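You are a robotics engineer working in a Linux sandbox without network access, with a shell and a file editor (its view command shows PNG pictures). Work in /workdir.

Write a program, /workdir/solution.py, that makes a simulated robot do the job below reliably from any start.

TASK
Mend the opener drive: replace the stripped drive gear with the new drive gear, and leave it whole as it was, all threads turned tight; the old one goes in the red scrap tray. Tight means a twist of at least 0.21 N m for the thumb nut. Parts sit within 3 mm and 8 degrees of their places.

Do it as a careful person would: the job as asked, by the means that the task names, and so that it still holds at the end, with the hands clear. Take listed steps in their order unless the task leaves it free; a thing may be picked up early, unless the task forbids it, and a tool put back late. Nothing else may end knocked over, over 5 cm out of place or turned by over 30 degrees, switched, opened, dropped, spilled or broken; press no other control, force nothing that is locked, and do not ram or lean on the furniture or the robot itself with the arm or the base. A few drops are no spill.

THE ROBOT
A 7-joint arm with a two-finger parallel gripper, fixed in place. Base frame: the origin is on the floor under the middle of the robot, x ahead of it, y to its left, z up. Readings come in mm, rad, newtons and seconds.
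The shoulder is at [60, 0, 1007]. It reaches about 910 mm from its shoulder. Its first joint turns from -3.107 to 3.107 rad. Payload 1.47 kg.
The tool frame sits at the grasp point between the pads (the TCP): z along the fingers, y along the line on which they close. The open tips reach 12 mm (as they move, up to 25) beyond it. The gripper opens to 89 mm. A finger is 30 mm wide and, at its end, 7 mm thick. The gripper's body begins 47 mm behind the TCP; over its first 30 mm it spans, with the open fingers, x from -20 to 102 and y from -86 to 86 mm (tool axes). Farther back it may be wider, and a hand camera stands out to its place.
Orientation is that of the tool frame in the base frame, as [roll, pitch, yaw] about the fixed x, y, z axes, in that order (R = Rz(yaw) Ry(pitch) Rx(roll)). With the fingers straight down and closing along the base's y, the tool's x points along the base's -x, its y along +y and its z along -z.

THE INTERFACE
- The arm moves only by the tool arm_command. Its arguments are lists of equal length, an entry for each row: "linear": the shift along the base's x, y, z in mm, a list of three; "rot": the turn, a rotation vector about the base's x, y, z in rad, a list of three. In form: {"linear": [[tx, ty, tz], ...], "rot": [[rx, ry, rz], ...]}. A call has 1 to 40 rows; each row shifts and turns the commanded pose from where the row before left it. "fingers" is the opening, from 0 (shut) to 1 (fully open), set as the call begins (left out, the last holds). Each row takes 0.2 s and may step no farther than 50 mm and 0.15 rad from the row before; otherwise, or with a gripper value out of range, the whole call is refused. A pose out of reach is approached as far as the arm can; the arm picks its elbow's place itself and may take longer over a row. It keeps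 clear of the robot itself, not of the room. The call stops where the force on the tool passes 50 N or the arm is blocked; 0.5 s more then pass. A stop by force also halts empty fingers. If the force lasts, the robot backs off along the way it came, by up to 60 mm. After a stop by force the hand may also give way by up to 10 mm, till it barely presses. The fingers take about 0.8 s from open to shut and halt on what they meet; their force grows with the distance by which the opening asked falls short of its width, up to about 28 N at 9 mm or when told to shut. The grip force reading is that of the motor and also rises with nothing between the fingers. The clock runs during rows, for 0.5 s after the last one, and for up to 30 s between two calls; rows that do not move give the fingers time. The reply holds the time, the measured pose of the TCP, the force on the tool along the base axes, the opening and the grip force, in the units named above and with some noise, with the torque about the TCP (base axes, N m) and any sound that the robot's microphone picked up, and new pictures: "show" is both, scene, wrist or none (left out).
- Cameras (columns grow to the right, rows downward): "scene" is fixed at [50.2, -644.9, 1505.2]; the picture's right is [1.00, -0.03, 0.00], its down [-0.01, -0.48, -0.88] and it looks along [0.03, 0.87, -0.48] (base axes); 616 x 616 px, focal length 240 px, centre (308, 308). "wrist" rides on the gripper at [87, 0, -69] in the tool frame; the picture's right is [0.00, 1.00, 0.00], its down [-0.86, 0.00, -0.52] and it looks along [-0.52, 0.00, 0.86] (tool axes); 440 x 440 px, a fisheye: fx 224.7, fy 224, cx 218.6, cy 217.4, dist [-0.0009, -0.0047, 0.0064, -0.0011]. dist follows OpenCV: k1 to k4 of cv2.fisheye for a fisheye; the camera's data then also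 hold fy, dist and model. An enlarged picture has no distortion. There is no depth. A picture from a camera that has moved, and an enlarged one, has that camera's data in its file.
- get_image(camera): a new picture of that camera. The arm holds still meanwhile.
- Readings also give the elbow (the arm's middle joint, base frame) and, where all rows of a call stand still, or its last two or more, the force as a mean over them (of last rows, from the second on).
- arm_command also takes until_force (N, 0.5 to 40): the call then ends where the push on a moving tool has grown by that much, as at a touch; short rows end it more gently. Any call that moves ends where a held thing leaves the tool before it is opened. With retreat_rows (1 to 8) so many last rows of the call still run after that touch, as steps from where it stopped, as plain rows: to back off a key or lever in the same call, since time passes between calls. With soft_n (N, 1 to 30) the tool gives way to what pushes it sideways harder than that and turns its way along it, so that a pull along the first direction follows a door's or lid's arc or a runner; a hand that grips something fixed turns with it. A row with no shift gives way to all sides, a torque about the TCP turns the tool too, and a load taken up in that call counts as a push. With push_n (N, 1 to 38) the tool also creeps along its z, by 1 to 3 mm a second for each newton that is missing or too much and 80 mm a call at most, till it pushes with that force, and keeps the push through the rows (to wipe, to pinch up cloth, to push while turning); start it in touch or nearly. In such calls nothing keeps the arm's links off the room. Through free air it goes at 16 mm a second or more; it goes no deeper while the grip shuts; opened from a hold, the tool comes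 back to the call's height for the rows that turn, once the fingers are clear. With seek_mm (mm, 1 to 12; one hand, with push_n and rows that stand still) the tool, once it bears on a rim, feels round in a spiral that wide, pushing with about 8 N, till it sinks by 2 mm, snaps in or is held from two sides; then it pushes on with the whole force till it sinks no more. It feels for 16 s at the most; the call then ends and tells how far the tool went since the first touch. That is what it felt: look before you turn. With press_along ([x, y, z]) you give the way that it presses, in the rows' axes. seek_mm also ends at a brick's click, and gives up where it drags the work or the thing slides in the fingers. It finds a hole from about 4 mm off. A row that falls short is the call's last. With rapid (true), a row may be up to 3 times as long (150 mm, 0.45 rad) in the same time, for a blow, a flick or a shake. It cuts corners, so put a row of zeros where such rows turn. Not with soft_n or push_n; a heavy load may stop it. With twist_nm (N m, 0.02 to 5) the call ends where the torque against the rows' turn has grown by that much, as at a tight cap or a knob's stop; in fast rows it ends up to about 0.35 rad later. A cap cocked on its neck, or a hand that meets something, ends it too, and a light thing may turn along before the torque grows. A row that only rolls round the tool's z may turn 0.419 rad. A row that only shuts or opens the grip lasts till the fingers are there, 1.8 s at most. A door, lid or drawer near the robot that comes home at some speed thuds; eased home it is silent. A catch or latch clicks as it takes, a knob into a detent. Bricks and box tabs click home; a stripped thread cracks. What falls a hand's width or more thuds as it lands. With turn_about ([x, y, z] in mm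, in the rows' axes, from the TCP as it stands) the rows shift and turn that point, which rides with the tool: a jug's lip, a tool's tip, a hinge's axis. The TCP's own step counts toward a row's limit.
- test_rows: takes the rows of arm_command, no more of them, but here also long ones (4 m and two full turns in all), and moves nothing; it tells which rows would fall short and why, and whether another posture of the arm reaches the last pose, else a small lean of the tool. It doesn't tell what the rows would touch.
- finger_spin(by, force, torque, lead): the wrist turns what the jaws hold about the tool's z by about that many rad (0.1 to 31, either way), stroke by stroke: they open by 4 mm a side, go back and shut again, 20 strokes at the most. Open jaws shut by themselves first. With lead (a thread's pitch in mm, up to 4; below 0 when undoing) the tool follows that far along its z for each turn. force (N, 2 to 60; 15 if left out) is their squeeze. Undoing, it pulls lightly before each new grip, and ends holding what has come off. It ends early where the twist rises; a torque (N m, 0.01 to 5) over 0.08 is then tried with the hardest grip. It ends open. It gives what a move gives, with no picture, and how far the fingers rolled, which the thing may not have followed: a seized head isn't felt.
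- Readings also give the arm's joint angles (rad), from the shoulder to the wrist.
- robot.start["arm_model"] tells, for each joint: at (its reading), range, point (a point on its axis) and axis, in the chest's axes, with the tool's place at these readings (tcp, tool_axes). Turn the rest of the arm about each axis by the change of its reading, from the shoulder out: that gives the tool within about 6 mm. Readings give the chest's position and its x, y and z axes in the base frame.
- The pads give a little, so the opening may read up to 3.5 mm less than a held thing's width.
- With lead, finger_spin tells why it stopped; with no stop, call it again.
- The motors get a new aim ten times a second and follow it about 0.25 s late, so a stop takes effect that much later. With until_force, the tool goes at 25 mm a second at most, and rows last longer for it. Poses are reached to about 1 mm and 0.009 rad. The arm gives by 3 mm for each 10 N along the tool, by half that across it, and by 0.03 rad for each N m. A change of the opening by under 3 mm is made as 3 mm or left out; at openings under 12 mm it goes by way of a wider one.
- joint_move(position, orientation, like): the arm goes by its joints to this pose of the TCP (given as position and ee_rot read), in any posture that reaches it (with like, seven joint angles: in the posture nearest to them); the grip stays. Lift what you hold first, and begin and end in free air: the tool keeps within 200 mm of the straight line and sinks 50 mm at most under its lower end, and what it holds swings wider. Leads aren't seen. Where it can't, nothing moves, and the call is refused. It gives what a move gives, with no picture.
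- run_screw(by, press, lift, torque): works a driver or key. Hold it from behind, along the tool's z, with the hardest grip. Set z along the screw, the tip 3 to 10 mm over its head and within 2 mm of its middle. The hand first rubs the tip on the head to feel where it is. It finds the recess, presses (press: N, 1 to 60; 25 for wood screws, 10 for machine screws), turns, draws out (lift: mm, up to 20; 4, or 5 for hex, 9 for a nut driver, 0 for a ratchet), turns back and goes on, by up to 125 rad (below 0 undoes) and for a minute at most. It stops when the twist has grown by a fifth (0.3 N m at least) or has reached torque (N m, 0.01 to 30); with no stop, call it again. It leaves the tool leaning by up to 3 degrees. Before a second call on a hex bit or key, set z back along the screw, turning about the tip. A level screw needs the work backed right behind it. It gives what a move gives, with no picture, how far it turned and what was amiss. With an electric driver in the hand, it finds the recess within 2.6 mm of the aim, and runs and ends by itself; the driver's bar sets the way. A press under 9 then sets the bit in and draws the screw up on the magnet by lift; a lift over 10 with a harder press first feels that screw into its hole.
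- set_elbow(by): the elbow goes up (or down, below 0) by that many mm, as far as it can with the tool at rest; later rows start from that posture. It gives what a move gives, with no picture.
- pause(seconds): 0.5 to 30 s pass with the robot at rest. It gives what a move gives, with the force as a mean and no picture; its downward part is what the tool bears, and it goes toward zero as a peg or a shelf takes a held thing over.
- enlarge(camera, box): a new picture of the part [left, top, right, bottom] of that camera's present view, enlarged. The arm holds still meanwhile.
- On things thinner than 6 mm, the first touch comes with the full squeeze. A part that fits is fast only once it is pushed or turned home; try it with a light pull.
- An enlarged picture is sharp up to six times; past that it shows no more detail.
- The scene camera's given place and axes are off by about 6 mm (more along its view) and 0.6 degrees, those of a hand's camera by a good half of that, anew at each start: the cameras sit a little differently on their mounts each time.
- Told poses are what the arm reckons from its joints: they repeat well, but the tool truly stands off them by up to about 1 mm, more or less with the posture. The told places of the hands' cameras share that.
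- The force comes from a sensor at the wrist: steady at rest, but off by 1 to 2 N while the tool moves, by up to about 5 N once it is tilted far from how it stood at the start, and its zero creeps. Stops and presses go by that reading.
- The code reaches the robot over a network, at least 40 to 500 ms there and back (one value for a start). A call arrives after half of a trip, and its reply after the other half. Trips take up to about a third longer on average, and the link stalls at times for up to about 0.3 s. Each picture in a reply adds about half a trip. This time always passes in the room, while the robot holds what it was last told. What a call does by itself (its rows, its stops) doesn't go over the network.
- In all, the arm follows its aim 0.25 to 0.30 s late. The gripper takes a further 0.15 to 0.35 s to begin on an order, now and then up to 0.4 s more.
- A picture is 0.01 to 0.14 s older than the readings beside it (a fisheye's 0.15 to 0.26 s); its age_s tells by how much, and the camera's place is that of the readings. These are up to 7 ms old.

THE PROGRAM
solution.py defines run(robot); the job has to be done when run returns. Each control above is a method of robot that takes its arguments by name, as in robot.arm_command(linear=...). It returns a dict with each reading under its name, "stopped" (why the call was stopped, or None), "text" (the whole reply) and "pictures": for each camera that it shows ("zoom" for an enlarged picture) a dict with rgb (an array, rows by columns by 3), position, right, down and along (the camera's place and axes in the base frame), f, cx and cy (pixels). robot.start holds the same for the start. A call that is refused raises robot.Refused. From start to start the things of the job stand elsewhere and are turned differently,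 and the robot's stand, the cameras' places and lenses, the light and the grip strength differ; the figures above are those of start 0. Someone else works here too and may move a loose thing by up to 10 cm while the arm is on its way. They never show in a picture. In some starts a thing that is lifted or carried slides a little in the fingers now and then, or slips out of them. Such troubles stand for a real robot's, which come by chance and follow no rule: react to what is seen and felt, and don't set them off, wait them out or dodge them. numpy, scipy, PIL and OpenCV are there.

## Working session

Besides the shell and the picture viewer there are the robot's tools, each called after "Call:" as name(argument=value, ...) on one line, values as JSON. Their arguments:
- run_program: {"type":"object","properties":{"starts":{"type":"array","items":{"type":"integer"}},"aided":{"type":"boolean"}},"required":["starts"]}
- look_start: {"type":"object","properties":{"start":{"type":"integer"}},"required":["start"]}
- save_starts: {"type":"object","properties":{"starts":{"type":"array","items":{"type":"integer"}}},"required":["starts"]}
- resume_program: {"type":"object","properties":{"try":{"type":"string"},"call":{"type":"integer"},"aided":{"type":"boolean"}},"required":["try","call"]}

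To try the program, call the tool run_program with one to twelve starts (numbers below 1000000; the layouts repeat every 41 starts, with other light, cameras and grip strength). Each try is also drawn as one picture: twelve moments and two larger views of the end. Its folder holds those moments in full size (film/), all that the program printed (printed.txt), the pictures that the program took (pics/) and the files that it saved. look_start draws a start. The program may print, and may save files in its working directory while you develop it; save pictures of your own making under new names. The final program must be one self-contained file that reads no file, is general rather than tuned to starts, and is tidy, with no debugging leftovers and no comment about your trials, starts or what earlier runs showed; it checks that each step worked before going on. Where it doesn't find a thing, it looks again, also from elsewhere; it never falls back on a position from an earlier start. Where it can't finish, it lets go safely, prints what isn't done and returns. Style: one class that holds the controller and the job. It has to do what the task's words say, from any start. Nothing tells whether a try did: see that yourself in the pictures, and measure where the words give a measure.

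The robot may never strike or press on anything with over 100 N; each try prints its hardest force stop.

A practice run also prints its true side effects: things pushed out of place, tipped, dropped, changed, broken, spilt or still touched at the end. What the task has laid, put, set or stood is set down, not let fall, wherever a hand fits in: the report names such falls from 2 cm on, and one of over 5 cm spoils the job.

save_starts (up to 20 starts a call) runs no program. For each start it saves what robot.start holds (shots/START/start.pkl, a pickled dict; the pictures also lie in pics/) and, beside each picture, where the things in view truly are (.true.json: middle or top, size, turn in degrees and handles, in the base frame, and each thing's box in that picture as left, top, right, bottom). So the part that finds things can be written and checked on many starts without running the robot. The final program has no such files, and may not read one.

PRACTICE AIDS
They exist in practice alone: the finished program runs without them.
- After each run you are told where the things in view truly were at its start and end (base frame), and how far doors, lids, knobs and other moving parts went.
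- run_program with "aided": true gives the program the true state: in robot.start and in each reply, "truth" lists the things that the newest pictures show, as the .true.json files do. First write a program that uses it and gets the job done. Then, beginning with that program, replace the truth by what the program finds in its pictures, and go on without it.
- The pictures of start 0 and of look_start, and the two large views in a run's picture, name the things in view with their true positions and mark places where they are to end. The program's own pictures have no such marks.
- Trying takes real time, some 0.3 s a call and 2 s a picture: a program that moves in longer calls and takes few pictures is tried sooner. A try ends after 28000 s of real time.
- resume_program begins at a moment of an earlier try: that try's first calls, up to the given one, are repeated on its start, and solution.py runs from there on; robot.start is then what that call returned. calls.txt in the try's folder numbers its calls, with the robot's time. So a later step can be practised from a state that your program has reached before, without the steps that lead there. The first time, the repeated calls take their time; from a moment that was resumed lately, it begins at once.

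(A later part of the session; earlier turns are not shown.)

```bash
cd /workdir; cat main.py | sed -n 897,1104p
```

```text
    def slide_on(self, seat):
        """Lowers the held part along the shaft to that height, easing it free where it binds. Tells whether it got there."""
        free = self.force
        for attempt in range(9):
            self.feel(seat - 3 - self.held_height(), 10 + attempt)
            if self.held_height() > seat + 1.4:
                self.measure_hold()
            if self.held_height() < seat + 1.4:
                return True
            if self.held_height() > SHAFT_TIP - 0.5:
                return False
            self.shift(Z * 2.5)
            push = (self.force - free) * [1, 1, 0]
            on_pin = self.held == 'new' and self.held_height() < seat + 11
            if np.linalg.norm(push) > 1.5:
                self.shift(0.7 * push / np.linalg.norm(push))
            elif not on_pin:
                self.shift(level(2.4 * attempt) * (0.8 + 0.1 * attempt))
            if on_pin:
                self.swing(0.08 * attempt * (-1) ** attempt)
        return False

    def put_on(self):
        """Puts the held part on the shaft. Tells whether it is seated, the nut whether it is tight."""
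        name = self.held
        for _ in range(3):
            hover = self.at(0, 0, CLEAR_HEIGHT)
            self.travel(*self.carrying(hover, self.fitting_heading()))
            if not self.measure_hold() or abs(self.hold_pitch()) > 0.2:
                break
            self.go(*self.carrying(hover - Z * 5, self.fitting_heading()), step=8)
            if self.slide_on(SHAPES[name].seat + (THREAD_LENGTH if name == 'nut' else 0)):
                tight = self.screw_on() if name == 'nut' else self.release()
                self.mounted.add(name)
                place = self.on_shaft(name)
                seated = place is None or place.foot[2] < self.seat(name).foot[2] + 2.2
                self.places[name] = self.seat(name) if seated else place
                return seated and (tight or name != 'nut')
            self.rise(step=6)
        self.set_down()
        return False

    def regrip_nut(self, height, wrist):
        """Opens, turns the wrist to that angle and grips the nut, whose foot is at that height, squarely."""
        shape = SHAPES['nut']
        self.open_jaws(shape.width + FINGER_PLAY)
        self.roll(self.wrist - wrist, step=0.4)
        self.settle()
        self.go(*self.grasp('nut', Record(foot=self.at(0, 0, height), axes=np.eye(3)), self.angles(self.aim_tool)[0], 0.0), step=6)
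        idle = self.reply
        if not self.close_jaws('nut'):
            self.open_jaws(shape.width + FINGER_PLAY)
            raise InterruptedError
        return idle

    def unscrew(self):
        """Turns the nut off, stroke by stroke under a light pull, and lifts it. Tells whether it came off."""
        shape = SHAPES['nut']
        height = self.places['nut'].foot[2] - self.origin[2]
        self.travel(self.origin, tool_axes(self.stroke_heading(WRIST_SWING)), fingers=1.0)
        for _ in range(18):
            idle = self.regrip_nut(height, WRIST_SWING)
            self.places['nut'] = Record(foot=self.at(0, 0, height), axes=np.eye(3))
            self.take_hold('nut')
            self.shift(Z * 1.3)
            angle = self.wrist + WRIST_SWING
            self.roll(angle, angle * THREAD_PITCH / TAU)
            height = min(height + angle * THREAD_PITCH / TAU, shape.seat + THREAD_LENGTH + 0.5)
            self.shift(Z * 1.5, wait=2)
            if self.force[2] - idle['force'][2] > -2.5 and not self.feel(6, 6):
                self.rise(step=5)
                return True
            self.shift(-Z * 2.8)
        self.mounted.add('nut')
        self.release()
        return False

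    def screw_on(self):
        """Runs the held nut down from the shaft's tip and tightens it. Tells whether it became tight."""
        shape = SHAPES['nut']
        height, tight = shape.seat + THREAD_LENGTH, False
        self.shift(Z * (self.tcp[2] - 1.2 - self.aim[2]))
        start = self.heading
        self.swing(self.wrist - WRIST_SWING, -2 * WRIST_SWING * THREAD_PITCH / TAU, twist_nm=0.13)
        height -= (start - self.heading) * THREAD_PITCH / TAU
        for _ in range(18):
            self.shift(Z * 1.2)
            idle = self.regrip_nut(height, -WRIST_SWING)
            self.shift(-Z * 1.2)
            start, angle = self.heading, self.wrist - WRIST_SWING
            stopped = self.roll(angle, angle * THREAD_PITCH / TAU, step=0.2, twist_nm=0.13)
            height = max(height - (start - self.heading) * THREAD_PITCH / TAU, shape.seat)
            if stopped and self.tighten(idle['torque'][2]):
                tight = True
                break
        self.open_jaws(shape.width + FINGER_PLAY)
        self.rise()
        return tight

    def tighten(self, zero):
        """Turns on in small steps, reading the twist at rest. Tells whether it got high enough."""
        twists = []
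        while len(twists) < 20 and self.wrist < WRIST_SWING + 0.6:
            self.roll(-0.03, wait=2)
            twists.append(self.reply['torque'][2] - zero)
            if twists[-1] > TWIST_AIM:
                return True
        return np.sum(np.array(twists) > TWIST_ENOUGH) >= 2

    def recover(self, name):
        """Finds a part that has left the fingers: on the shaft, or wherever it fell."""
        if self.held:
            self.places[name] = self.held_place()
        near_shaft = np.linalg.norm((self.tcp - self.origin)[:2]) < 25
        self.open_jaws(SHAPES[name].width + FINGER_PLAY)
        self.pause(2.0)
        self.mounted.discard(name)
        self.places.setdefault(name, self.seat(name))
        place = self.on_shaft(name) if near_shaft else None
        if place is None:
            self.locate(name, fallen=True)
        else:
            self.places[name] = place
            self.mounted.add(name)

    # ------------------------------------------------------------ the job

    def on_bench(self, name):
        place = self.places[name]
        return abs(place.foot[2] - self.origin[2]) < 3 and tilt_of(place.axes) < 0.06

    def park(self):
        self.set_down()
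        return True

    def scrap(self):
        """Stands the held gear in the tray. Tells whether it is then seen to be in it."""
        self.set_down(in_tray=True)
        self.locate('tray')
        tray = self.places['tray']
        if not self.sight('old', tray.foot, 90):
            self.locate('old')
        return np.abs((self.places['old'].foot - tray.foot) @ tray.axes)[:2].max() < 40

    def bring(self, name, deliver):
        """Picks a part and delivers it, trying again where either fails or the part slips."""
        seen = False
        for _ in range(7):
            try:
                if name not in self.mounted and not seen:
                    self.locate(name, fallen=True)
                seen = False
                if not self.pick(name):
                    if name in self.mounted:
                        raise InterruptedError
                    continue
                self.measure_hold()
                if deliver != self.park and abs(self.hold_pitch()) > 0.2:
                    self.set_down()
                elif deliver():
                    return
            except InterruptedError:
                self.recover(name)
                seen = True
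                if deliver == self.park and self.on_bench(name):
                    return
        raise RuntimeError(f'the {SHAPES[name].label} could not be brought to its place')

    def steps(self):
        """The job, as (what it is, what does it, its arguments)."""
        return ([('find the drive', self.find_drive, ())]
                + [(f'find the {SHAPES[name].label}', self.locate, (name,)) for name in ('new', 'tray')]
                + [(f'take off the {SHAPES[name].label}', self.bring, (name, self.park)) for name in STACK[:-1]]
                + [('look at the scrap tray', self.locate, ('tray',)), ('scrap the stripped gear', self.bring, ('old', self.scrap))]
                + [(f'fit the {SHAPES[name].label}', self.bring, (name, self.put_on)) for name in ('new',) + STACK[-2::-1]])

    def withdraw(self):
        """Sets down what is still held and takes the open hand clear."""
        try:
            if self.held:
                self.set_down()
        except (RuntimeError, InterruptedError):
            if self.held and self.reply['grip_width'] > 10:
                self.feel(-max(self.held_height(), 0) - 5, 4, step=4)
            self.open_jaws(FULL_OPENING)
        if self.places:
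            self.travel(self.at(0, -90, SURVEY_HEIGHT), tool_axes(self.bearing), fingers=1.0)

    def mend(self):
        steps = self.steps()
        try:
            while steps:
                _, action, arguments = steps[0]
                action(*arguments)
                steps.pop(0)
        except (RuntimeError, self.robot.Refused) as trouble:
            print(f'Stopped: {trouble}. Not done: {", ".join(step[0] for step in steps)}.')
        else:
            print('The drive is mended and the stripped gear is in the scrap tray.')
        try:
            self.withdraw()
        except (RuntimeError, InterruptedError, self.robot.Refused):
            print('The hand could not be taken all the way clear.')


def run(robot):
    Mechanic(robot).mend()
```

```bash
cd /workdir; cat dbg.py; cat mk.sh; cat an.py; python an.py '021*'
```

```text
# ======== practice-only logging (never part of the final program) ========
import pickle as _pk, time as _tm, traceback as _tb
np.set_printoptions(precision=2, suppress=True, linewidth=220)
_N = {'nut':'thumb nut','limit':'limit gear','bracket':'shaft bracket','bush':'bronze bushing','old':'stripped drive gear','new':'new drive gear','tray':'red scrap tray'}
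_D, _T, _stack = [], {}, []
def _f(v):
    if isinstance(v, Record) and hasattr(v, 'foot'):
        return 'P(%s yaw %.1f tilt %.1f sc %.2f)' % (v.foot, np.degrees(bearing_of(v.axes[:, 0])), np.degrees(np.arccos(min(abs(v.axes[2, 2]), 1))), getattr(v, 'score', -1))
    if isinstance(v, Record): return 'view%d' % getattr(v, 'k', -1)
    if isinstance(v, (tuple, list)): return '(' + ', '.join(_f(x) for x in v) + ')'
    if isinstance(v, np.ndarray): return str(v) if v.size < 7 else 'M'
    if isinstance(v, float): return '%.2f' % v
    if isinstance(v, dict): return 'dict'
    if callable(v): return v.__name__
    return str(v)
def _true(name):
    t = _T.get(_N[name])
    if not t: return None
    return t
def _log(*a): print('  ' * len(_stack) + ' '.join(str(x) for x in a))
class _Robot:
    def __init__(s, r):
        s.r, s.start, s.Refused, s.n, s.t = r, r.start, r.Refused, 0, 0
        s.note(r.start)
    def note(s, r):
        s.t = r.get('time_s', s.t)
        for t in r.get('truth') or []: _T[t['name']] = t
    def __getattr__(s, k):
        def f(**kw):
            s.n += 1
            r = getattr(s.r, k)(**kw); s.note(r)
            if k in ('arm_command', 'joint_move'):
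                tot = np.sum(kw['linear'], 0) if 'linear' in kw else kw['position']
                ex = {a: b for a, b in kw.items() if a not in ('linear', 'rot', 'position', 'orientation', 'like')}
                _log('.', s.n, 't%.0f' % s.t, np.array(tot), np.sum(kw.get('rot', [[0]]), 0), _f(tuple(ex.items())), '->', r['position'], 'F', r['force'], 'T', r['torque'][2], 'w', r['grip_width'], 'q7', r['joint angles'][6], (r['stopped'] or '')[:90], [x for x in r['text'].split('\n') if x.split(':')[0] not in ('time_s','position','ee_rot','force','mean force','torque','grip_width','finger_force','joint angles','elbow','chest position','chest axes',"joints allow a turn about the tool's z of") and not x.startswith('stopped')] or '')
            return r
        return f
def _wrap(name):
    g = getattr(Mechanic, name)
    def f(self, *a, **kw):
        _log('>', name, _f(a), kw or '', 't%.0f' % self.robot.t, 'call', self.robot.n); _stack.append(name); c = _tm.process_time()
        try: r = g(self, *a, **kw)
        except BaseException as e:
            _stack.pop(); _log('<', name, 'RAISED', repr(e)); raise
        _stack.pop(); ex = ''
        part = a[0] if a and isinstance(a[0], str) else self.held
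        if name in ('inspect', 'on_shaft', 'measure_hold', 'sight') and part and _true(part):
            t = _true(part); p = self.held_place() if name == 'measure_hold' else self.places.get(part) if name == 'sight' else r
            if p is not None:
                ex = 'ERR %s yaw %.1f tilt %.1f vs %s' % (p.foot + p.axes[:, 2] * SHAPES[part].height / 2 - t['centre'], np.degrees(wrap(bearing_of(p.axes[:, 0]) - np.radians(t['yaw']), SHAPES[part].period)), np.degrees(tilt_of(p.axes)), t['tilt'])
            else: ex = 'TRUE %s tilt %s' % (t['centre'], t['tilt'])
        if name == 'measure_hold': ex += ' hold ' + _f(self.hold) + ' pitch %.3f' % self.hold_pitch()
        if name == 'calibrate': ex = 'mount %s %s origin %s %.2f' % (self.mount[:3], self.mount[3:] * 1000, self.origin, np.degrees(self.bearing)) + (' TRUE %s %s' % (_true('bracket')['centre'], _true('bracket')['yaw']) if _true('bracket') else '')
        _log('<', name, _f(r), ex, 'cpu %.1f' % (_tm.process_time() - c))
        return r
    f.__name__ = name
    setattr(Mechanic, name, f)
for _n in 'find_drive drive_in calibrate inspect sight locate notice_moves on_shaft measure_hold plan_grasp plan_spot pick set_down slide_on put_on unscrew screw_on tighten recover scrap bring withdraw'.split():
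    if hasattr(Mechanic, _n): _wrap(_n)
_look = Mechanic.look
def _look2(self, *a, **kw):
    v = _look(self, *a, **kw); v.k = len(_D)
    _D.append(dict(tag='%d_%s_%s' % (v.k, _stack[-1] if _stack else '', self.held or ''), pic=v.lens, pos=self.reply['position'], rot=self.reply['ee_rot'], w=self.reply['grip_width'], truth=dict(_T), stack=list(_stack), mount=self.mount, origin=self.origin, bearing=self.bearing, held=self.held, hold=self.hold, places=dict(self.places), mounted=set(self.mounted)))
    _log('* view', v.k); return v
Mechanic.look = _look2
_best, _search = best_fit, search
def best_fit(*a):
    r = _best(*a); _log('~ fit', _f(r)); return r
def search(*a):
    r = _search(*a); _log('~ search', getattr(a[1], 'label', 'drive'), _f(r)); return r
def run(robot):
    r = _Robot(robot); m = Mechanic(r)
    try:
        if 'HOOK' in globals(): HOOK(m)
        m.mend()
    except Exception: _tb.print_exc(); print(_tb.format_exc())
    finally:
        _pk.dump(_D, open('data.pkl', 'wb')); print('END t', r.t, 'calls', r.n, 'views', len(_D))
#!/bin/sh
cd /workdir; cat main.py dbg.py $1 > solution.py; python -m py_compile solution.py && echo ok
import sys,re,glob
import numpy as np
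for r in sorted(sum([glob.glob('runs/'+a) for a in sys.argv[1:]],[])):
    L=open(r+'/printed.txt').read().split('\n'); print('=====',r,[l for l in L if l.startswith(('END','Stopped','Traceback','The hand'))])
    ctx='';n=None
    for i,l in enumerate(L):
        s=l.strip(); why=None
        if s.startswith('> bring'): ctx=s[8:].split(')')[0]
        if s.startswith('> slide_on'): n=i
        if s.startswith('< slide_on') and i-n>2: why='slide %d calls'%(i-n-1)
        if 'RAISED' in s or re.match(r'< (inspect|on_shaft) None|< (pick|put_on|sight|measure_hold|scrap|unscrew|screw_on|tighten|calibrate|drive_in|slide_on) False|< notice_moves True',s): why=why or '!'
        m=re.search(r'ERR \[([^\]]*)\] yaw (\S+) tilt (\S+) vs (\S+)',s)
        if m:
            e=np.array(m.group(1).split(),float)
            if (np.abs(e).max()>2.3 and not s.startswith('< sight')) or np.abs(e).max()>9 or abs(float(m.group(3))-float(m.group(4)))>2.5 or float(m.group(4))>2: why='err'
        m=re.search(r'sc (\S+)\)',s)
        if m and s.startswith(('< inspect','< on_shaft')) and float(m.group(1))<0.68: why='low'
        if s.startswith('~ fit') and L[i+1].strip().startswith('< measure_hold') and float(m.group(1))<0.68: why='lowhold'
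        if s.startswith('< plan_grasp') and not re.search(r', -?0\.00\)',s): why='lean'
        if s.startswith('< plan_spot') and not re.search(r', -?0\.00\)',s): why='lean'
        if s.startswith('. ') and s.endswith("']") or s.endswith('"]'): why='text'; s=s[:14]+s[s.index('q7'):]
        if s.startswith('. '):
            m=re.search(r' F \[([^\]]*)\]',s)
            if m and np.linalg.norm(np.array(m.group(1).split(','),float))>14: why='force'
        if s.startswith('< calibrate'): why='cal'
        if why: print('  %4d %-8s %-16s %s'%(i+1,why,ctx,s[:200]))
===== runs/021_start1 ['END t 694.6 calls 446 views 64']
    34 cal                       < calibrate True mount [-3.02  0.09  0.79] [ 4.18  0.67 -2.54] origin [649.89   9.78 739.82] -90.00 TRUE [650.0, 10.0, 830.0] -90.0 cpu 0.5
    53 !                         < sight False TRUE [618.0, 247.0, 755.0] tilt 0 cpu 0.2
   301 !        (old, scrap      < inspect None TRUE [534.0, 74.0, 746.0] tilt 0 cpu 0.3
   373 slide 2 calls (new, put_on     < slide_on True  cpu 0.0
   539 low      (limit, put_on   < on_shaft P([649.89   9.87 835.7 ] yaw -89.8 tilt 0.2 sc 0.65) ERR [-0.11 -1.16 -0.3 ] yaw 0.2 tilt 0.2 vs 0 cpu 0.2
   575 text     (nut, put_on     . 335 t512 [11q7 -1.602 stopped in row 4: the held thing left the tool; the commanded pose is now the measured one ['heard: thud']
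   576 !        (nut, put_on     < put_on RAISED InterruptedError()
===== runs/021_start11 ['Stopped: the thumb nut could not be brought to its place. Not done: fit the thumb nut.', 'END t 913.5 calls 553 views 83']
    34 cal                       < calibrate True mount [-0.58  1.1  -1.25] [ 4.23 -4.   -2.45] origin [417.31 572.94 739.96] -45.07 TRUE [417.0, 573.0, 830.0] -45.0 cpu 0.5
   151 !        (nut, park       < set_down RAISED InterruptedError()
   165 !        (nut, park       < inspect None TRUE [204.0, 536.0, 746.0] tilt 180 cpu 0.2
   169 !        (nut, park       < inspect None TRUE [204.0, 536.0, 746.0] tilt 180 cpu 0.2
   173 !        (nut, park       < inspect None TRUE [204.0, 536.0, 746.0] tilt 180 cpu 0.2
   177 !        (nut, park       < inspect None TRUE [204.0, 536.0, 746.0] tilt 180 cpu 0.2
   181 !        (nut, park       < inspect None TRUE [204.0, 536.0, 746.0] tilt 180 cpu 0.2
   182 err      (nut, park       < sight False ERR [138.29  13.99 136.24] yaw -6.9 tilt 0.2 vs 180 cpu 1.3
   193 low      (nut, park       < inspect P([200.93 537.86 740.01] yaw -1.0 tilt 0.0 sc 0.67) ERR [-3.06  1.86  0.01] yaw 0.0 tilt 0.0 vs 180 cpu 0.2
   194 err      (nut, park       < sight True ERR [-3.06  1.86  0.01] yaw 0.0 tilt 0.0 vs 180 cpu 0.8
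   394 slide 2 calls (new, put_on     < slide_on True  cpu 0.0
   402 low      (new, put_on     < on_shaft P([417.21 573.72 786.59] yaw -44.6 tilt 0.5 sc 0.55) ERR [-0.7   0.6   0.59] yaw -0.6 tilt 0.5 vs 0 cpu 0.2
   470 low      (bracket, put_on < inspect P([358.39 456.71 743.07] yaw 134.8 tilt 1.1 sc 0.67) ERR [-0.54  0.64  3.07] yaw -0.2 tilt 1.1 vs 0 cpu 0.3
   481 low      (bracket, put_on < inspect P([359.22 456.26 740.59] yaw -45.2 tilt 0.0 sc 0.59) ERR [0.22 0.26 0.59] yaw -0.2 tilt 0.0 vs 0 cpu 0.4
   562 low      (limit, put_on   < on_shaft P([417.31 573.16 836.58] yaw -45.1 tilt 0.3 sc 0.61) ERR [0.34 1.13 0.58] yaw -0.1 tilt 0.3 vs 0 cpu 0.3
   577 err      (nut, put_on     < inspect P([204.43 536.18 739.89] yaw -0.8 tilt 0.0 sc 0.87) ERR [ 0.43  0.18 -0.11] yaw 0.2 tilt 0.0 vs 180 cpu 0.3
   578 err      (nut, put_on     < sight True ERR [ 0.43  0.18 -0.11] yaw 0.2 tilt 0.0 vs 180 cpu 0.4
   588 err      (nut, put_on     < inspect P([204.14 536.53 740.07] yaw -150.7 tilt 0.0 sc 0.93) ERR [0.14 0.53 0.07] yaw 0.3 tilt 0.0 vs 180 cpu 0.3
   598 err      (nut, put_on     < measure_hold True ERR [0.66 0.71 0.91] yaw 0.8 tilt 0.4 vs 180 hold P([ 0.89  0.52 25.99] yaw -75.0 tilt 0.3 sc -1.00) pitch -0.005 cpu 0.2
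   605 err      (nut, put_on     < measure_hold True ERR [ 0.64 -0.06  0.65] yaw -0.2 tilt 0.2 vs 180 hold P([ 0.71  0.29 26.25] yaw -74.5 tilt 0.2 sc -1.00) pitch -0.001 cpu 0.2
   619 !        (nut, put_on     < screw_on RAISED InterruptedError()
   620 !        (nut, put_on     < put_on RAISED InterruptedError()
   630 err      (nut, put_on     < on_shaft P([417.24 572.58 852.43] yaw -47.5 tilt 0.5 sc 0.85) ERR [0.21 0.63 0.43] yaw 0.5 tilt 0.5 vs 180 cpu 0.2
   649 err      (nut, put_on     < measure_hold True ERR [0.61 0.53 0.81] yaw 0.3 tilt 0.2 vs 180 hold P([ 0.21  0.32 26.79] yaw -59.5 tilt 0.1 sc -1.00) pitch -0.001 cpu 0.2
   655 err      (nut, put_on     < measure_hold True ERR [0.81 0.61 0.49] yaw -0.2 tilt 0.2 vs 180 hold P([-0.02  0.36 26.91] yaw -59.2 tilt 0.2 sc -1.00) pitch -0.000 cpu 0.2
   670 !        (nut, put_on     < screw_on RAISED InterruptedError()
   671 !        (nut, put_on     < put_on RAISED InterruptedError()
   679 err      (nut, put_on     < on_shaft P([417.13 572.44 852.36] yaw -49.3 tilt 0.4 sc 0.87) ERR [0.11 0.47 0.36] yaw -0.3 tilt 0.4 vs 180 cpu 0.2
   699 err      (nut, put_on     < measure_hold True ERR [1.41 0.46 0.31] yaw -0.5 tilt 0.3 vs 180 hold P([-1.12  0.35 27.2 ] yaw -58.0 tilt 0.2 sc -1.00) pitch -0.003 cpu 0.2
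   705 err      (nut, put_on     < measure_hold True ERR [0.68 0.43 0.57] yaw -0.4 tilt 0.4 vs 179 hold P([-0.32 -0.01 26.93] yaw -57.9 tilt 0.2 sc -1.00) pitch 0.000 cpu 0.2
   720 !        (nut, put_on     < screw_on RAISED InterruptedError()
   721 !        (nut, put_on     < put_on RAISED InterruptedError()
   730 err      (nut, put_on     < on_shaft P([417.25 572.56 852.32] yaw -48.0 tilt 0.3 sc 0.84) ERR [0.24 0.59 0.31] yaw -0.0 tilt 0.3 vs 180 cpu 0.2
   749 err      (nut, put_on     < measure_hold True ERR [ 0.93 -0.33 -0.14] yaw -0.6 tilt 0.4 vs 180 hold P([-0.26  0.22 27.24] yaw -58.5 tilt 0.2 sc -1.00) pitch -0.003 cpu 0.2
   755 err      (nut, put_on     < measure_hold True ERR [0.52 0.49 0.6 ] yaw 0.2 tilt 0.3 vs 180 hold P([-0.06  0.18 27.1 ] yaw -58.4 tilt 0.1 sc -1.00) pitch -0.001 cpu 0.2
   769 !        (nut, put_on     < screw_on RAISED InterruptedError()
   770 !        (nut, put_on     < put_on RAISED InterruptedError()
   778 err      (nut, put_on     < on_shaft P([417.32 572.81 851.85] yaw -50.3 tilt 0.7 sc 0.86) ERR [ 0.27 -0.14 -0.15] yaw -0.3 tilt 0.7 vs 180 cpu 0.2
   798 err      (nut, put_on     < measure_hold True ERR [0.27 0.37 0.09] yaw 0.0 tilt 0.1 vs 180 hold P([-0.26  0.04 25.91] yaw -58.0 tilt 0.2 sc -1.00) pitch -0.002 cpu 0.2
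   804 err      (nut, put_on     < measure_hold True ERR [ 0.09  0.75 -0.03] yaw -0.0 tilt 0.2 vs 180 hold P([-0.22  0.18 25.93] yaw -58.1 tilt 0.3 sc -1.00) pitch -0.002 cpu 0.2
   818 !        (nut, put_on     < screw_on RAISED InterruptedError()
   819 !        (nut, put_on     < put_on RAISED InterruptedError()
   829 err      (nut, put_on     < on_shaft P([417.65 573.02 852.34] yaw -43.1 tilt 0.5 sc 0.84) ERR [0.6  0.05 0.34] yaw -0.1 tilt 0.5 vs 180 cpu 0.2
   848 err      (nut, put_on     < measure_hold True ERR [ 0.57 -0.13 -0.19] yaw -0.6 tilt 0.5 vs 180 hold P([-0.52  0.24 26.59] yaw -63.1 tilt 0.4 sc -1.00) pitch -0.007 cpu 0.2
   854 err      (nut, put_on     < measure_hold True ERR [ 0.06 -0.13 -0.19] yaw -0.1 tilt 0.4 vs 180 hold P([-0.51  0.03 26.58] yaw -63.2 tilt 0.5 sc -1.00) pitch -0.007 cpu 0.2
   868 !        (nut, put_on     < screw_on RAISED InterruptedError()
   869 !        (nut, put_on     < put_on RAISED InterruptedError()
   878 err      (nut, put_on     < on_shaft P([417.79 573.24 851.71] yaw -42.9 tilt 0.7 sc 0.85) ERR [ 0.73  0.27 -0.29] yaw 0.1 tilt 0.7 vs 180 cpu 0.1
   897 err      (nut, put_on     < measure_hold True ERR [ 0.76  0.19 -0.07] yaw -0.2 tilt 0.1 vs 180 hold P([-0.31  0.28 26.37] yaw -61.4 tilt 0.1 sc -1.00) pitch -0.000 cpu 0.2
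   903 err      (nut, put_on     < measure_hold True ERR [0.6  0.35 0.19] yaw 0.3 tilt 0.1 vs 180 hold P([-0.17  0.26 26.01] yaw -61.6 tilt 0.0 sc -1.00) pitch 0.001 cpu 0.2
   917 !        (nut, put_on     < screw_on RAISED InterruptedError()
   918 !        (nut, put_on     < put_on RAISED InterruptedError()
   926 err      (nut, put_on     < on_shaft P([417.82 573.19 851.97] yaw -47.6 tilt 0.6 sc 0.85) ERR [-0.24  0.22 -0.03] yaw 0.4 tilt 0.6 vs 180 cpu 0.2
   928 !        (nut, put_on     < bring RAISED RuntimeError('the thumb nut could not be brought to its place')
===== runs/021_start2 ['END t 664.1 calls 408 views 58']
    33 cal                       < calibrate True mount [ 0.81  3.43 -2.61] [-3.63 -3.47 -8.29] origin [418.35 431.61 739.37] -44.96 TRUE [417.0, 431.0, 830.0] -45.0 cpu 0.5
   145 err      (nut, park       < measure_hold True ERR [ 1.89 -0.19 -0.72] yaw -0.7 tilt 2.5 vs 3 hold P([-0.4   0.43 28.11] yaw -61.1 tilt 2.8 sc -1.00) pitch 0.048 cpu 0.2
   350 slide 2 calls (new, put_on     < slide_on True  cpu 0.0
===== runs/021_start20 ['END t 664.8 calls 426 views 59']
    32 cal                       < calibrate True mount [0.72 1.78 7.64] [ 1.54 -5.02  1.98] origin [700.02  60.99 740.38] -90.13 TRUE [700.0, 60.0, 830.0] -90.0 cpu 0.5
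    42 err                       < inspect P([601.57  24.53 740.76] yaw 41.0 tilt 0.0 sc 0.98) ERR [0.57 2.53 0.76] yaw -1.0 tilt 0.0 vs 0 cpu 0.3
   225 !        (bracket, park   < inspect None TRUE [590.0, 132.0, 746.0] tilt 0 cpu 0.3
   365 slide 2 calls (new, put_on     < slide_on True  cpu 0.0
===== runs/021_start21 ['END t 834.2 calls 428 views 61']
    33 cal                       < calibrate True mount [-0.21 -0.07 -1.87] [-3.71 -9.24 -2.12] origin [699.89  60.72 740.34] -89.98 TRUE [700.0, 60.0, 830.0] -90.0 cpu 0.5
    52 !                         < sight False TRUE [627.0, 276.0, 755.0] tilt 0 cpu 0.3
   163 err      (nut, park       < measure_hold True ERR [0.06 0.29 1.03] yaw -1.8 tilt 5.1 vs 5 hold P([ 0.67  0.32 27.64] yaw -101.6 tilt 5.2 sc -1.00) pitch 0.090 cpu 0.2
   232 !        (bracket, park   < inspect None TRUE [590.0, 130.0, 746.0] tilt 0 cpu 0.3
   236 !        (bracket, park   < inspect None TRUE [590.0, 130.0, 746.0] tilt 0 cpu 0.3
   378 slide 2 calls (new, put_on     < slide_on True  cpu 0.0
===== runs/021_start6 ['END t 802.4 calls 436 views 60']
    34 cal                       < calibrate True mount [1.56 0.7  0.46] [ -0.46 -11.56  -5.97] origin [487.6  501.49 739.88] -44.81 TRUE [488.0, 502.0, 830.0] -45.0 cpu 0.5
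   255 !        (bush, park      < inspect None TRUE [366.0, 449.0, 746.0] tilt 0 cpu 0.3
   259 !        (bush, park      < inspect None TRUE [366.0, 449.0, 746.0] tilt 0 cpu 0.3
   348 lean     (new, put_on     < plan_grasp (5.11, -0.15)  cpu 0.1
   374 slide 2 calls (new, put_on     < slide_on True  cpu 0.0
```

```bash
cd /workdir; sed -n '125,200p;570,680p' runs/021_start11/printed.txt | cut -c1-260
```

```text
      . 112 t176 [ 0.    0.   -0.08] [-0.  0.  0.] () -> [417.5, 573.1, 887.5] F [0.3, 0.5, 0.1] T 0.0 w 41.9 q7 1.778  
      . 113 t177 [ 0.    0.   -0.48] [-0.  0. -0.] () -> [417.5, 573.1, 886.4] F [0.4, 0.3, 0.3] T -0.01 w 41.9 q7 1.778  
      . 114 t179 [0. 0. 0.] [0. 0. 0.] ((fingers, 0.00)) -> [417.1, 572.8, 886.2] F [-0.8, -0.7, 0.3] T -0.02 w 30.1 q7 1.778  
      . 115 t180 [0.  0.  1.3] [0. 0. 0.] () -> [417.1, 572.8, 886.2] F [0.6, 1.1, -3.4] T -0.01 w 30.1 q7 1.778  
      . 116 t183 [0.  0.  0.9] [ 0.   -0.    3.78] () -> [417.0, 572.8, 887.1] F [-0.1, 0.0, -5.5] T -0.04 w 30.1 q7 -1.773  
      . 117 t185 [0.  0.  1.5] [0. 0. 0.] () -> [417.0, 572.8, 887.1] F [0.2, 0.5, -10.0] T 0.02 w 30.1 q7 -1.773  
      . 118 t186 [ 0.   0.  -2.8] [0. 0. 0.] () -> [417.0, 572.8, 887.1] F [-1.0, -1.5, -5.6] T 0.02 w 30.1 q7 -1.773  
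      . 119 t188 [0. 0. 0.] [0. 0. 0.] ((fingers, 0.47)) -> [417.1, 572.9, 887.2] F [0.1, 0.2, -0.2] T 0.0 w 41.9 q7 -1.773  
      . 120 t191 [0. 0. 0.] [-0.    0.   -3.77] () -> [417.5, 572.7, 887.9] F [0.2, 0.4, 0.2] T 0.0 w 41.9 q7 1.777  
      . 121 t192 [0. 0. 0.] [-0. -0. -0.] () -> [417.6, 572.6, 887.8] F [0.1, 0.3, 0.2] T -0.01 w 41.9 q7 1.775  
      . 122 t194 [0. 0. 0.] [0. 0. 0.] ((fingers, 0.00)) -> [417.5, 572.5, 887.9] F [-0.4, -0.1, 0.4] T -0.02 w 29.5 q7 1.775  
      . 123 t195 [0.  0.  1.3] [0. 0. 0.] () -> [417.5, 572.5, 887.9] F [0.4, 0.8, -1.8] T -0.02 w 29.5 q7 1.775  
      . 124 t198 [0.  0.  0.9] [-0.   -0.    3.77] () -> [417.1, 573.4, 890.9] F [0.2, 0.4, -0.8] T -0.02 w 29.5 q7 -1.778  
      . 125 t200 [0.  0.  1.5] [0. 0. 0.] () -> [417.0, 573.2, 891.9] F [0.2, 0.3, -0.7] T 0.0 w 29.5 q7 -1.777  
      . 126 t201 [0. 0. 6.] [-0.  0. -0.] ((until_force, 6)) -> [418.0, 572.6, 898.2] F [0.1, 0.3, -0.8] T -0.02 w 29.5 q7 -1.778  
      . 127 t202 [0.   0.   6.21] [-0. -0. -0.] () -> [416.9, 572.6, 904.0] F [0.3, 0.3, -0.4] T -0.01 w 29.5 q7 -1.777  
    < unscrew True  cpu 0.3
  < pick True  cpu 0.3
  > measure_hold ()  t202 call 127
    * view 14
    ~ fit P([417.7  572.71 876.04] yaw -141.1 tilt 0.4 sc 0.78)
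  < measure_hold True ERR [ 0.67 -0.27  0.04] yaw -0.1 tilt 0.4 vs 0 hold P([-0.55  0.36 27.76] yaw -55.5 tilt 0.3 sc -1.00) pitch -0.004 cpu 0.2
  > set_down ()  t203 call 129
    > plan_spot (False)  t203 call 129
    < plan_spot ([289.98 534.92 739.96], -0.79, 0.00)  cpu 0.2
    . 130 t206 [-127.89  -37.97    0.33] [ 0.   0.  -0.5] () -> [341.6, 549.9, 904.0] F [0.1, 0.3, 0.1] T 0.0 w 0.0 q7 -1.401 stopped in row 5: the held thing left the tool; the commanded pose is now the measured one 
  < set_down RAISED InterruptedError()
  > recover (nut)  t206 call 130
    . 131 t207 [0. 0. 0.] [0. 0. 0.] ((fingers, 0.47)) -> [341.7, 550.0, 904.2] F [0.4, 0.3, 0.0] T 0.0 w 41.9 q7 -1.403  
    > locate (nut) {'fallen': True} t210 call 132
      . 133 t211 [ 0.71  0.08 -1.04] [-0.   0.  -0.2] ((fingers, 0.47)) -> [342.2, 550.1, 903.1] F [0.3, 0.3, 0.0] T -0.01 w 41.9 q7 -1.208  
      > sight (nut, [342.31 549.98 876.24], 110, (0, 30, 65, 100))  t211 call 133
        * view 15
        ~ search thumb nut (P([326.31 597.98 739.96] yaw 0.0 tilt 0.0 sc 0.52), P([394.31 605.98 739.96] yaw 0.0 tilt 0.0 sc 0.49), P([344.31 615.98 739.96] yaw 0.0 tilt 0.0 sc 0.48), P([272.31 465.98 739.96] yaw 0.0 tilt 0.0 sc 0.45))
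        ~ search thumb nut (P([481.31 574.94 769.96] yaw 0.0 tilt 0.0 sc 0.62), P([337.31 620.94 769.96] yaw 0.0 tilt 0.0 sc 0.49), P([379.31 606.94 769.96] yaw 0.0 tilt 0.0 sc 0.49), P([327.31 608.94 769.96] yaw 0.0 tilt 0.0 sc 0.45))
        ~ search thumb nut (P([439.31 580.94 804.96] yaw 0.0 tilt 0.0 sc 0.52), P([361.31 608.94 804.96] yaw 0.0 tilt 0.0 sc 0.48), P([327.31 618.94 804.96] yaw 0.0 tilt 0.0 sc 0.47), P([341.31 594.94 804.96] yaw 0.0 tilt 0.0 sc 0.43))
        ~ search thumb nut (P([345.31 606.94 839.96] yaw 0.0 tilt 0.0 sc 0.50), P([329.31 590.94 839.96] yaw 0.0 tilt 0.0 sc 0.49), P([347.31 590.94 839.96] yaw 0.0 tilt 0.0 sc 0.46), P([329.31 612.94 839.96] yaw 0.0 tilt 0.0 sc 0.42))
        > inspect (nut, P([481.31 574.94 769.96] yaw 0.0 tilt 0.0 sc 0.62))  t212 call 135
          * view 16
          ~ fit P([481.6  574.94 769.29] yaw -9.9 tilt 2.0 sc 0.10)
        < inspect None TRUE [204.0, 536.0, 746.0] tilt 180 cpu 0.2
        > inspect (nut, P([439.31 580.94 804.96] yaw 0.0 tilt 0.0 sc 0.52))  t212 call 136
          * view 17
          ~ fit P([437.73 579.52 806.26] yaw -5.0 tilt 3.3 sc 0.13)
        < inspect None TRUE [204.0, 536.0, 746.0] tilt 180 cpu 0.2
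        > inspect (nut, P([326.31 597.98 739.96] yaw 0.0 tilt 0.0 sc 0.52))  t212 call 137
          * view 18
          ~ fit P([325.26 598.07 738.7 ] yaw -3.8 tilt 1.3 sc 0.05)
        < inspect None TRUE [204.0, 536.0, 746.0] tilt 180 cpu 0.2
        > inspect (nut, P([345.31 606.94 839.96] yaw 0.0 tilt 0.0 sc 0.50))  t212 call 138
          * view 19
          ~ fit P([340.75 613.17 858.08] yaw -10.2 tilt 20.0 sc 0.15)
        < inspect None TRUE [204.0, 536.0, 746.0] tilt 180 cpu 0.2
        > inspect (nut, P([329.31 590.94 839.96] yaw 0.0 tilt 0.0 sc 0.49))  t212 call 139
          * view 20
          ~ fit P([327.25 592.43 843.69] yaw 0.1 tilt 4.9 sc 0.16)
        < inspect None TRUE [204.0, 536.0, 746.0] tilt 180 cpu 0.2
      < sight False ERR [138.29  13.99 136.24] yaw -6.9 tilt 0.2 vs 180 cpu 1.3
      . 141 t221 [103.14 -90.21 102.  ] [-0.    0.   -3.14] ((fingers, 1.00)) -> [445.1, 459.9, 1005.6] F [0.3, 0.3, -0.4] T -0.02 w 88.4 q7 1.562  
      > sight (nut, [ 445.1  459.9 1005.6], 300, (0, 30, 65, 100))  t221 call 141
        * view 21
        ~ search thumb nut (P([525.1  447.9  739.96] yaw 0.0 tilt 0.0 sc 0.97), P([203.1  537.9  739.96] yaw 0.0 tilt 0.0 sc 0.88), P([517.1  463.9  739.96] yaw 0.0 tilt 0.0 sc 0.79), P([553.1  669.9  739.96] yaw 0.0 tilt 0.0 sc 0.66))
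        ~ search thumb nut (P([399.31 636.94 769.96] yaw 0.0 tilt 0.0 sc 0.67), P([481.31 630.94 769.96] yaw 0.0 tilt 0.0 sc 0.53), P([463.31 654.94 769.96] yaw 0.0 tilt 0.0 sc 0.49), P([385.31 604.94 769.96] yaw 0.0 tilt 0.0 sc 0.47))
        ~ search thumb nut (P([411.31 608.94 804.96] yaw 0.0 tilt 0.0 sc 0.69), P([469.31 622.94 804.96] yaw 0.0 tilt 0.0 sc 0.53), P([481.31 604.94 804.96] yaw 0.0 tilt 0.0 sc 0.52), P([459.31 650.94 804.96] yaw 0.0 tilt 0.0 sc 0.50))
        ~ search thumb nut (P([425.31 578.94 839.96] yaw 0.0 tilt 0.0 sc 0.67), P([473.31 594.94 839.96] yaw 0.0 tilt 0.0 sc 0.56), P([485.31 578.94 839.96] yaw 0.0 tilt 0.0 sc 0.54), P([465.31 612.94 839.96] yaw 0.0 tilt 0.0 sc 0.49))
        > inspect (nut, P([203.1  537.9  739.96] yaw 0.0 tilt 0.0 sc 0.88))  t222 call 143
          * view 22
          ~ fit P([200.97 537.79 740.16] yaw -0.9 tilt 0.5 sc 0.66)
        < inspect P([200.93 537.86 740.01] yaw -1.0 tilt 0.0 sc 0.67) ERR [-3.06  1.86  0.01] yaw 0.0 tilt 0.0 vs 180 cpu 0.2
      < sight True ERR [-3.06  1.86  0.01] yaw 0.0 tilt 0.0 vs 180 cpu 0.8
    < locate None  cpu 2.1
  < recover None  cpu 2.1
< bring None  cpu 2.8
> bring (limit, park)  t222 call 144
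  > pick (limit)  t222 call 144
    . 145 t229 [ -28.14  113.17 -102.04] [ 0.   -0.    3.14] ((fingers, 0.49)) -> [417.5, 572.3, 903.0] F [0.3, 0.2, 0.0] T 0.0 w 43.6 q7 -1.285  
      ~ search thumb nut (P([204.93 535.86 739.96] yaw 0.0 tilt 0.0 sc 1.00), P([100.93 485.86 739.96] yaw 0.0 tilt 0.0 sc 0.63), P([200.93 553.86 739.96] yaw 0.0 tilt 0.0 sc 0.62), P([126.93 481.86 739.96] yaw 0.0 tilt 0.0 sc 0.60))
      ~ search thumb nut ()
      ~ search thumb nut ()
      ~ search thumb nut ()
      > inspect (nut, P([204.93 535.86 739.96] yaw 0.0 tilt 0.0 sc 1.00))  t529 call 324
        * view 60
        ~ fit P([204.86 535.82 738.85] yaw -0.8 tilt 0.8 sc 0.85)
      < inspect P([204.43 536.18 739.89] yaw -0.8 tilt 0.0 sc 0.87) ERR [ 0.43  0.18 -0.11] yaw 0.2 tilt 0.0 vs 180 cpu 0.3
    < sight True ERR [ 0.43  0.18 -0.11] yaw 0.2 tilt 0.0 vs 180 cpu 0.4
  < locate None  cpu 0.4
  > pick (nut)  t529 call 325
    > plan_grasp (nut)  t529 call 325
    < plan_grasp (-0.79, 0.00)  cpu 0.1
    . 326 t531 [ 3.49 -1.68  0.  ] [ 0. -0. -0.] ((fingers, 0.47)) -> [204.5, 535.9, 902.6] F [-0.1, 0.0, -0.2] T -0.01 w 41.6 q7 -0.934  
    . 327 t533 [  0.     0.   -86.37] [-0.  0. -0.] () -> [205.1, 536.0, 816.2] F [0.1, 0.4, -0.1] T 0.0 w 41.6 q7 -0.887  
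    > inspect (nut, P([204.43 536.18 739.89] yaw -150.8 tilt 0.0 sc 0.87))  t533 call 327
      * view 61
      ~ fit P([204.28 536.41 739.96] yaw -150.7 tilt 0.5 sc 0.92)
    < inspect P([204.14 536.53 740.07] yaw -150.7 tilt 0.0 sc 0.93) ERR [0.14 0.53 0.07] yaw 0.3 tilt 0.0 vs 180 cpu 0.3
    . 330 t538 [ -0.36   0.35 -49.83] [-0. -0. -0.] ((until_force, 8)) -> [205.1, 536.0, 766.5] F [0.0, 0.1, -0.3] T -0.01 w 41.6 q7 -0.871  
    . 331 t538 [-0.36  0.    0.  ] [-0. -0. -0.] ((until_force, 8)) -> [204.8, 536.0, 766.4] F [0.1, 0.1, -0.2] T -0.01 w 41.6 q7 -0.871  
    . 332 t540 [0. 0. 0.] [0. 0. 0.] ((fingers, 0.00)) -> [204.9, 536.0, 766.4] F [0.0, 0.2, -0.3] T -0.01 w 28.8 q7 -0.871  
    . 333 t546 [  0.    0.  136.2] [-0.  0. -0.] () -> [205.2, 535.5, 902.2] F [0.1, 0.2, -1.0] T 0.0 w 28.8 q7 -0.937  
    . 334 t547 [-0.4   0.43  0.16] [ 0.  0. -0.] () -> [203.7, 535.7, 901.9] F [0.1, 0.3, -1.1] T 0.01 w 28.8 q7 -0.935  
  < pick True  cpu 0.3
  > measure_hold ()  t547 call 334
    * view 62
    ~ fit P([203.71 536.7  875.91] yaw -150.2 tilt 0.4 sc 0.81)
  < measure_hold True ERR [0.66 0.71 0.91] yaw 0.8 tilt 0.4 vs 180 hold P([ 0.89  0.52 25.99] yaw -75.0 tilt 0.3 sc -1.00) pitch -0.005 cpu 0.2
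  > put_on ()  t548 call 336
    . 337 t552 [214.06  35.99   0.46] [0.   0.   0.66] () -> [417.6, 573.1, 901.8] F [-0.1, 0.1, -0.8] T -0.01 w 28.8 q7 -1.868  
    . 338 t552 [ 0.06 -0.21  0.56] [ 0. -0.  0.] () -> [418.4, 572.6, 903.0] F [0.4, 0.3, -1.0] T 0.0 w 28.8 q7 -1.866  
    > measure_hold ()  t552 call 338
      * view 63
      ~ fit P([417.63 572.95 876.65] yaw -113.2 tilt 0.2 sc 0.78)
    < measure_hold True ERR [ 0.64 -0.06  0.65] yaw -0.2 tilt 0.2 vs 180 hold P([ 0.71  0.29 26.25] yaw -74.5 tilt 0.2 sc -1.00) pitch -0.001 cpu 0.2
    . 341 t555 [-0.26  0.27 -5.75] [-0. -0.  0.] () -> [418.5, 572.5, 897.8] F [0.3, 0.2, -0.9] T 0.0 w 28.8 q7 -1.864  
    > slide_on (121.90)  t555 call 341
      . 342 t557 [  0.     0.   -12.68] [0. 0. 0.] ((until_force, 10)) -> [418.4, 572.5, 884.1] F [0.2, 0.2, -0.9] T 0.01 w 28.8 q7 -1.861  
    < slide_on True  cpu 0.0
    > screw_on ()  t557 call 342
      . 343 t558 [ 0.    0.   -1.63] [0. 0. 0.] () -> [418.2, 572.6, 883.1] F [0.2, 0.4, -0.6] T 0.01 w 28.8 q7 -1.859  
      . 344 t565 [-0.96  1.12 -0.95] [ 0.    0.   -3.86] ((twist_nm, 0.13)) -> [417.0, 573.8, 882.8] F [0.0, 0.2, -0.7] T -0.01 w 28.8 q7 1.761  
      . 345 t566 [0.  0.  1.2] [0. 0. 0.] () -> [417.1, 573.7, 883.6] F [0.1, 0.1, -1.0] T 0.0 w 28.8 q7 1.763  
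      . 346 t567 [0. 0. 0.] [0. 0. 0.] ((fingers, 0.47)) -> [417.1, 573.8, 883.7] F [0.4, 0.2, -0.4] T 0.01 w 42.5 q7 1.763  
      . 347 t570 [0. 0. 0.] [-0.    0.    3.76] () -> [417.1, 573.6, 883.3] F [0.2, -0.1, -0.4] T -0.01 w 42.5 q7 -1.773  
      . 348 t571 [ 0.27 -0.74  4.5 ] [0. 0. 0.] () -> [417.1, 573.2, 888.1] F [0.1, -0.1, -0.5] T -0.01 w 42.5 q7 -1.775  
      . 349 t573 [0. 0. 0.] [0. 0. 0.] ((fingers, 0.00)) -> [417.3, 573.3, 888.4] F [-0.1, 0.1, 0.5] T 0.01 w 0.0 q7 -1.775  
      . 350 t574 [0. 0. 0.] [0. 0. 0.] ((fingers, 0.47)) -> [417.3, 573.3, 888.8] F [0.1, 0.2, -0.2] T 0.0 w 42.5 q7 -1.775  
    < screw_on RAISED InterruptedError()
  < put_on RAISED InterruptedError()
  > recover (nut)  t574 call 350
    . 351 t575 [0. 0. 0.] [0. 0. 0.] ((fingers, 0.47)) -> [417.3, 573.3, 888.9] F [0.1, 0.2, -0.3] T 0.0 w 42.5 q7 -1.775  
    > on_shaft (nut)  t578 call 352
      . 353 t579 [ 0.    0.   15.32] [-0.  0.  0.] () -> [417.3, 573.3, 903.9] F [0.2, 0.1, -0.5] T 0.0 w 42.5 q7 -1.778  
      . 354 t580 [ 0.    0.   -0.34] [ 0.  0. -0.] () -> [417.5, 573.2, 903.8] F [0.3, 0.3, -0.5] T 0.0 w 42.5 q7 -1.78  
      . 355 t582 [ 0.    0.   -0.24] [ 0.    0.   -0.56] ((fingers, 1.00)) -> [417.3, 573.1, 903.9] F [0.4, 0.2, -0.2] T 0.0 w 88.4 q7 -1.244  
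      . 356 t583 [ 0.    0.   -0.34] [-0. -0.  0.] ((fingers, 1.00)) -> [417.2, 573.1, 903.7] F [0.3, 0.1, -0.3] T 0.0 w 88.4 q7 -1.246  
      * view 64
      ~ fit P([417.24 572.58 852.43] yaw -47.5 tilt 0.5 sc 0.85)
    < on_shaft P([417.24 572.58 852.43] yaw -47.5 tilt 0.5 sc 0.85) ERR [0.21 0.63 0.43] yaw 0.5 tilt 0.5 vs 180 cpu 0.2
  < recover None  cpu 0.2
  > pick (nut)  t584 call 358
    > unscrew ()  t584 call 358
      . 359 t590 [ 0.    0.   -0.14] [ 0.   -0.   -3.34] ((fingers, 1.00)) -> [417.3, 573.2, 902.8] F [0.1, 0.2, -0.3] T 0.0 w 88.4 q7 1.892  
      . 360 t592 [0. 0. 0.] [0. 0. 0.] ((fingers, 0.47)) -> [417.4, 573.2, 903.0] F [0.2, 0.3, -0.2] T 0.0 w 41.9 q7 1.894  
      . 361 t593 [0. 0. 0.] [-0.   -0.   -0.11] () -> [417.2, 573.4, 903.1] F [0.2, 0.3, -0.4] T 0.0 w 41.9 q7 1.991  
      . 362 t595 [  0.     0.   -23.84] [0. 0. 0.] () -> [417.5, 573.3, 879.1] F [0.2, 0.2, 0.1] T 0.0 w 41.9 q7 1.984  
      . 363 t596 [0. 0. 0.] [0. 0. 0.] ((fingers, 0.00)) -> [417.5, 573.3, 879.0] F [0.3, 0.4, 0.3] T -0.01 w 30.1 q7 1.986  
      . 364 t597 [0.  0.  1.3] [0. 0. 0.] () -> [417.2, 573.2, 880.3] F [0.2, 0.5, -0.6] T 0.0 w 30.1 q7 1.986  
      . 365 t601 [0.   0.   0.95] [-0.    0.    3.99] () -> [417.9, 573.2, 882.0] F [0.0, 0.1, -0.4] T -0.01 w 30.1 q7 -1.752  
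      . 366 t602 [0.  0.  1.5] [0. 0. 0.] () -> [418.0, 572.8, 883.2] F [0.0, 0.1, -1.0] T 0.0 w 30.1 q7 -1.754  
      . 367 t604 [0. 0. 6.] [-0.  0. -0.] ((until_force, 6)) -> [417.9, 572.6, 889.0] F [-0.1, 0.3, -0.8] T 0.0 w 30.1 q7 -1.756  
      . 368 t605 [ 0.    0.   14.09] [ 0. -0.  0.] () -> [417.5, 573.3, 903.2] F [0.2, 0.1, -1.0] T 0.0 w 30.1 q7 -1.759  
    < unscrew True  cpu 0.0
  < pick True  cpu 0.0
  > measure_hold ()  t605 call 368
    * view 65
    ~ fit P([417.63 573.54 876.81] yaw -134.7 tilt 0.2 sc 0.79)
  < measure_hold True ERR [0.61 0.53 0.81] yaw 0.3 tilt 0.2 vs 180 hold P([ 0.21  0.32 26.79] yaw -59.5 tilt 0.1 sc -1.00) pitch -0.001 cpu 0.2
  > put_on ()  t606 call 370
    . 371 t608 [ 0.2  -0.35  0.  ] [0.   0.   0.12] () -> [417.8, 573.1, 903.3] F [0.4, 0.2, -1.0] T 0.0 w 30.1 q7 -1.869  
    > measure_hold ()  t608 call 371
      * view 66
      ~ fit P([417.82 573.63 876.49] yaw -128.2 tilt 0.2 sc 0.76)
    < measure_hold True ERR [0.81 0.61 0.49] yaw -0.2 tilt 0.2 vs 180 hold P([-0.02  0.36 26.91] yaw -59.2 tilt 0.2 sc -1.00) pitch -0.000 cpu 0.2
    . 374 t610 [-0.26 -0.   -5.09] [-0. -0.  0.] () -> [417.7, 572.2, 898.8] F [0.3, 0.4, -0.8] T 0.0 w 30.1 q7 -1.868  
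    . 375 t611 [ 0.    0.   -0.33] [-0. -0. -0.] () -> [417.5, 572.3, 898.6] F [0.3, 0.3, -0.9] T 0.0 w 30.1 q7 -1.868  
    > slide_on (121.90)  t611 call 375
      . 376 t613 [  0.     0.   -12.83] [ 0. -0. -0.] ((until_force, 10)) -> [417.6, 572.6, 885.2] F [0.3, 0.3, -0.7] T 0.0 w 30.1 q7 -1.862  
    < slide_on True  cpu 0.0
    > screw_on ()  t613 call 376
      . 377 t614 [ 0.    0.   -1.17] [0. 0. 0.] () -> [417.7, 573.0, 884.2] F [0.4, 0.3, -0.6] T 0.0 w 30.1 q7 -1.862  
      . 378 t621 [ 0.34  0.57 -0.95] [ 0.    0.   -3.86] ((twist_nm, 0.13)) -> [417.7, 573.2, 884.3] F [-0.1, 0.2, -0.6] T -0.01 w 30.1 q7 1.768  
      . 379 t622 [0.  0.  1.2] [0. 0. 0.] () -> [417.4, 572.8, 885.5] F [0.0, 0.3, -1.0] T -0.01 w 30.1 q7 1.766  
      . 380 t623 [0. 0. 0.] [0. 0. 0.] ((fingers, 0.47)) -> [417.4, 572.8, 886.0] F [0.1, 0.4, -0.4] T -0.01 w 41.9 q7 1.775  
      . 381 t626 [0. 0. 0.] [-0.    0.    3.77] () -> [417.3, 572.4, 886.0] F [-0.2, 0.6, -0.5] T -0.01 w 41.9 q7 -1.775  
      . 382 t627 [-0.28 -0.06  2.24] [0. 0. 0.] () -> [417.4, 572.4, 888.3] F [0.1, 0.5, -0.2] T 0.0 w 41.9 q7 -1.772  
      . 383 t628 [0. 0. 0.] [0. 0. 0.] ((fingers, 0.00)) -> [417.3, 572.4, 888.4] F [0.1, 0.3, 1.0] T 0.0 w 0.0 q7 -1.772  
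      . 384 t630 [0. 0. 0.] [0. 0. 0.] ((fingers, 0.47)) -> [417.3, 573.2, 887.8] F [0.2, 0.4, -0.4] T 0.01 w 41.6 q7 -1.772  
    < screw_on RAISED InterruptedError()
  < put_on RAISED InterruptedError()
  > recover (nut)  t630 call 384
    . 385 t631 [0. 0. 0.] [0. 0. 0.] ((fingers, 0.47)) -> [417.3, 573.2, 887.9] F [0.3, 0.4, -0.4] T 0.01 w 41.6 q7 -1.772  
    > on_shaft (nut)  t634 call 386
      . 387 t635 [ 0.    0.   15.26] [ 0. -0.  0.] () -> [416.9, 572.5, 902.4] F [0.0, 0.3, -0.6] T 0.0 w 41.6 q7 -1.777  
      . 388 t636 [0. 0. 0.] [ 0.   -0.   -0.57] ((fingers, 1.00)) -> [417.4, 572.8, 903.4] F [0.5, 0.5, 0.1] T 0.01 w 88.4 q7 -1.239  
      * view 67
      ~ fit P([417.13 572.44 852.36] yaw -49.3 tilt 0.4 sc 0.87)
    < on_shaft P([417.13 572.44 852.36] yaw -49.3 tilt 0.4 sc 0.87) ERR [0.11 0.47 0.36] yaw -0.3 tilt 0.4 vs 180 cpu 0.2
  < recover None  cpu 0.2
```

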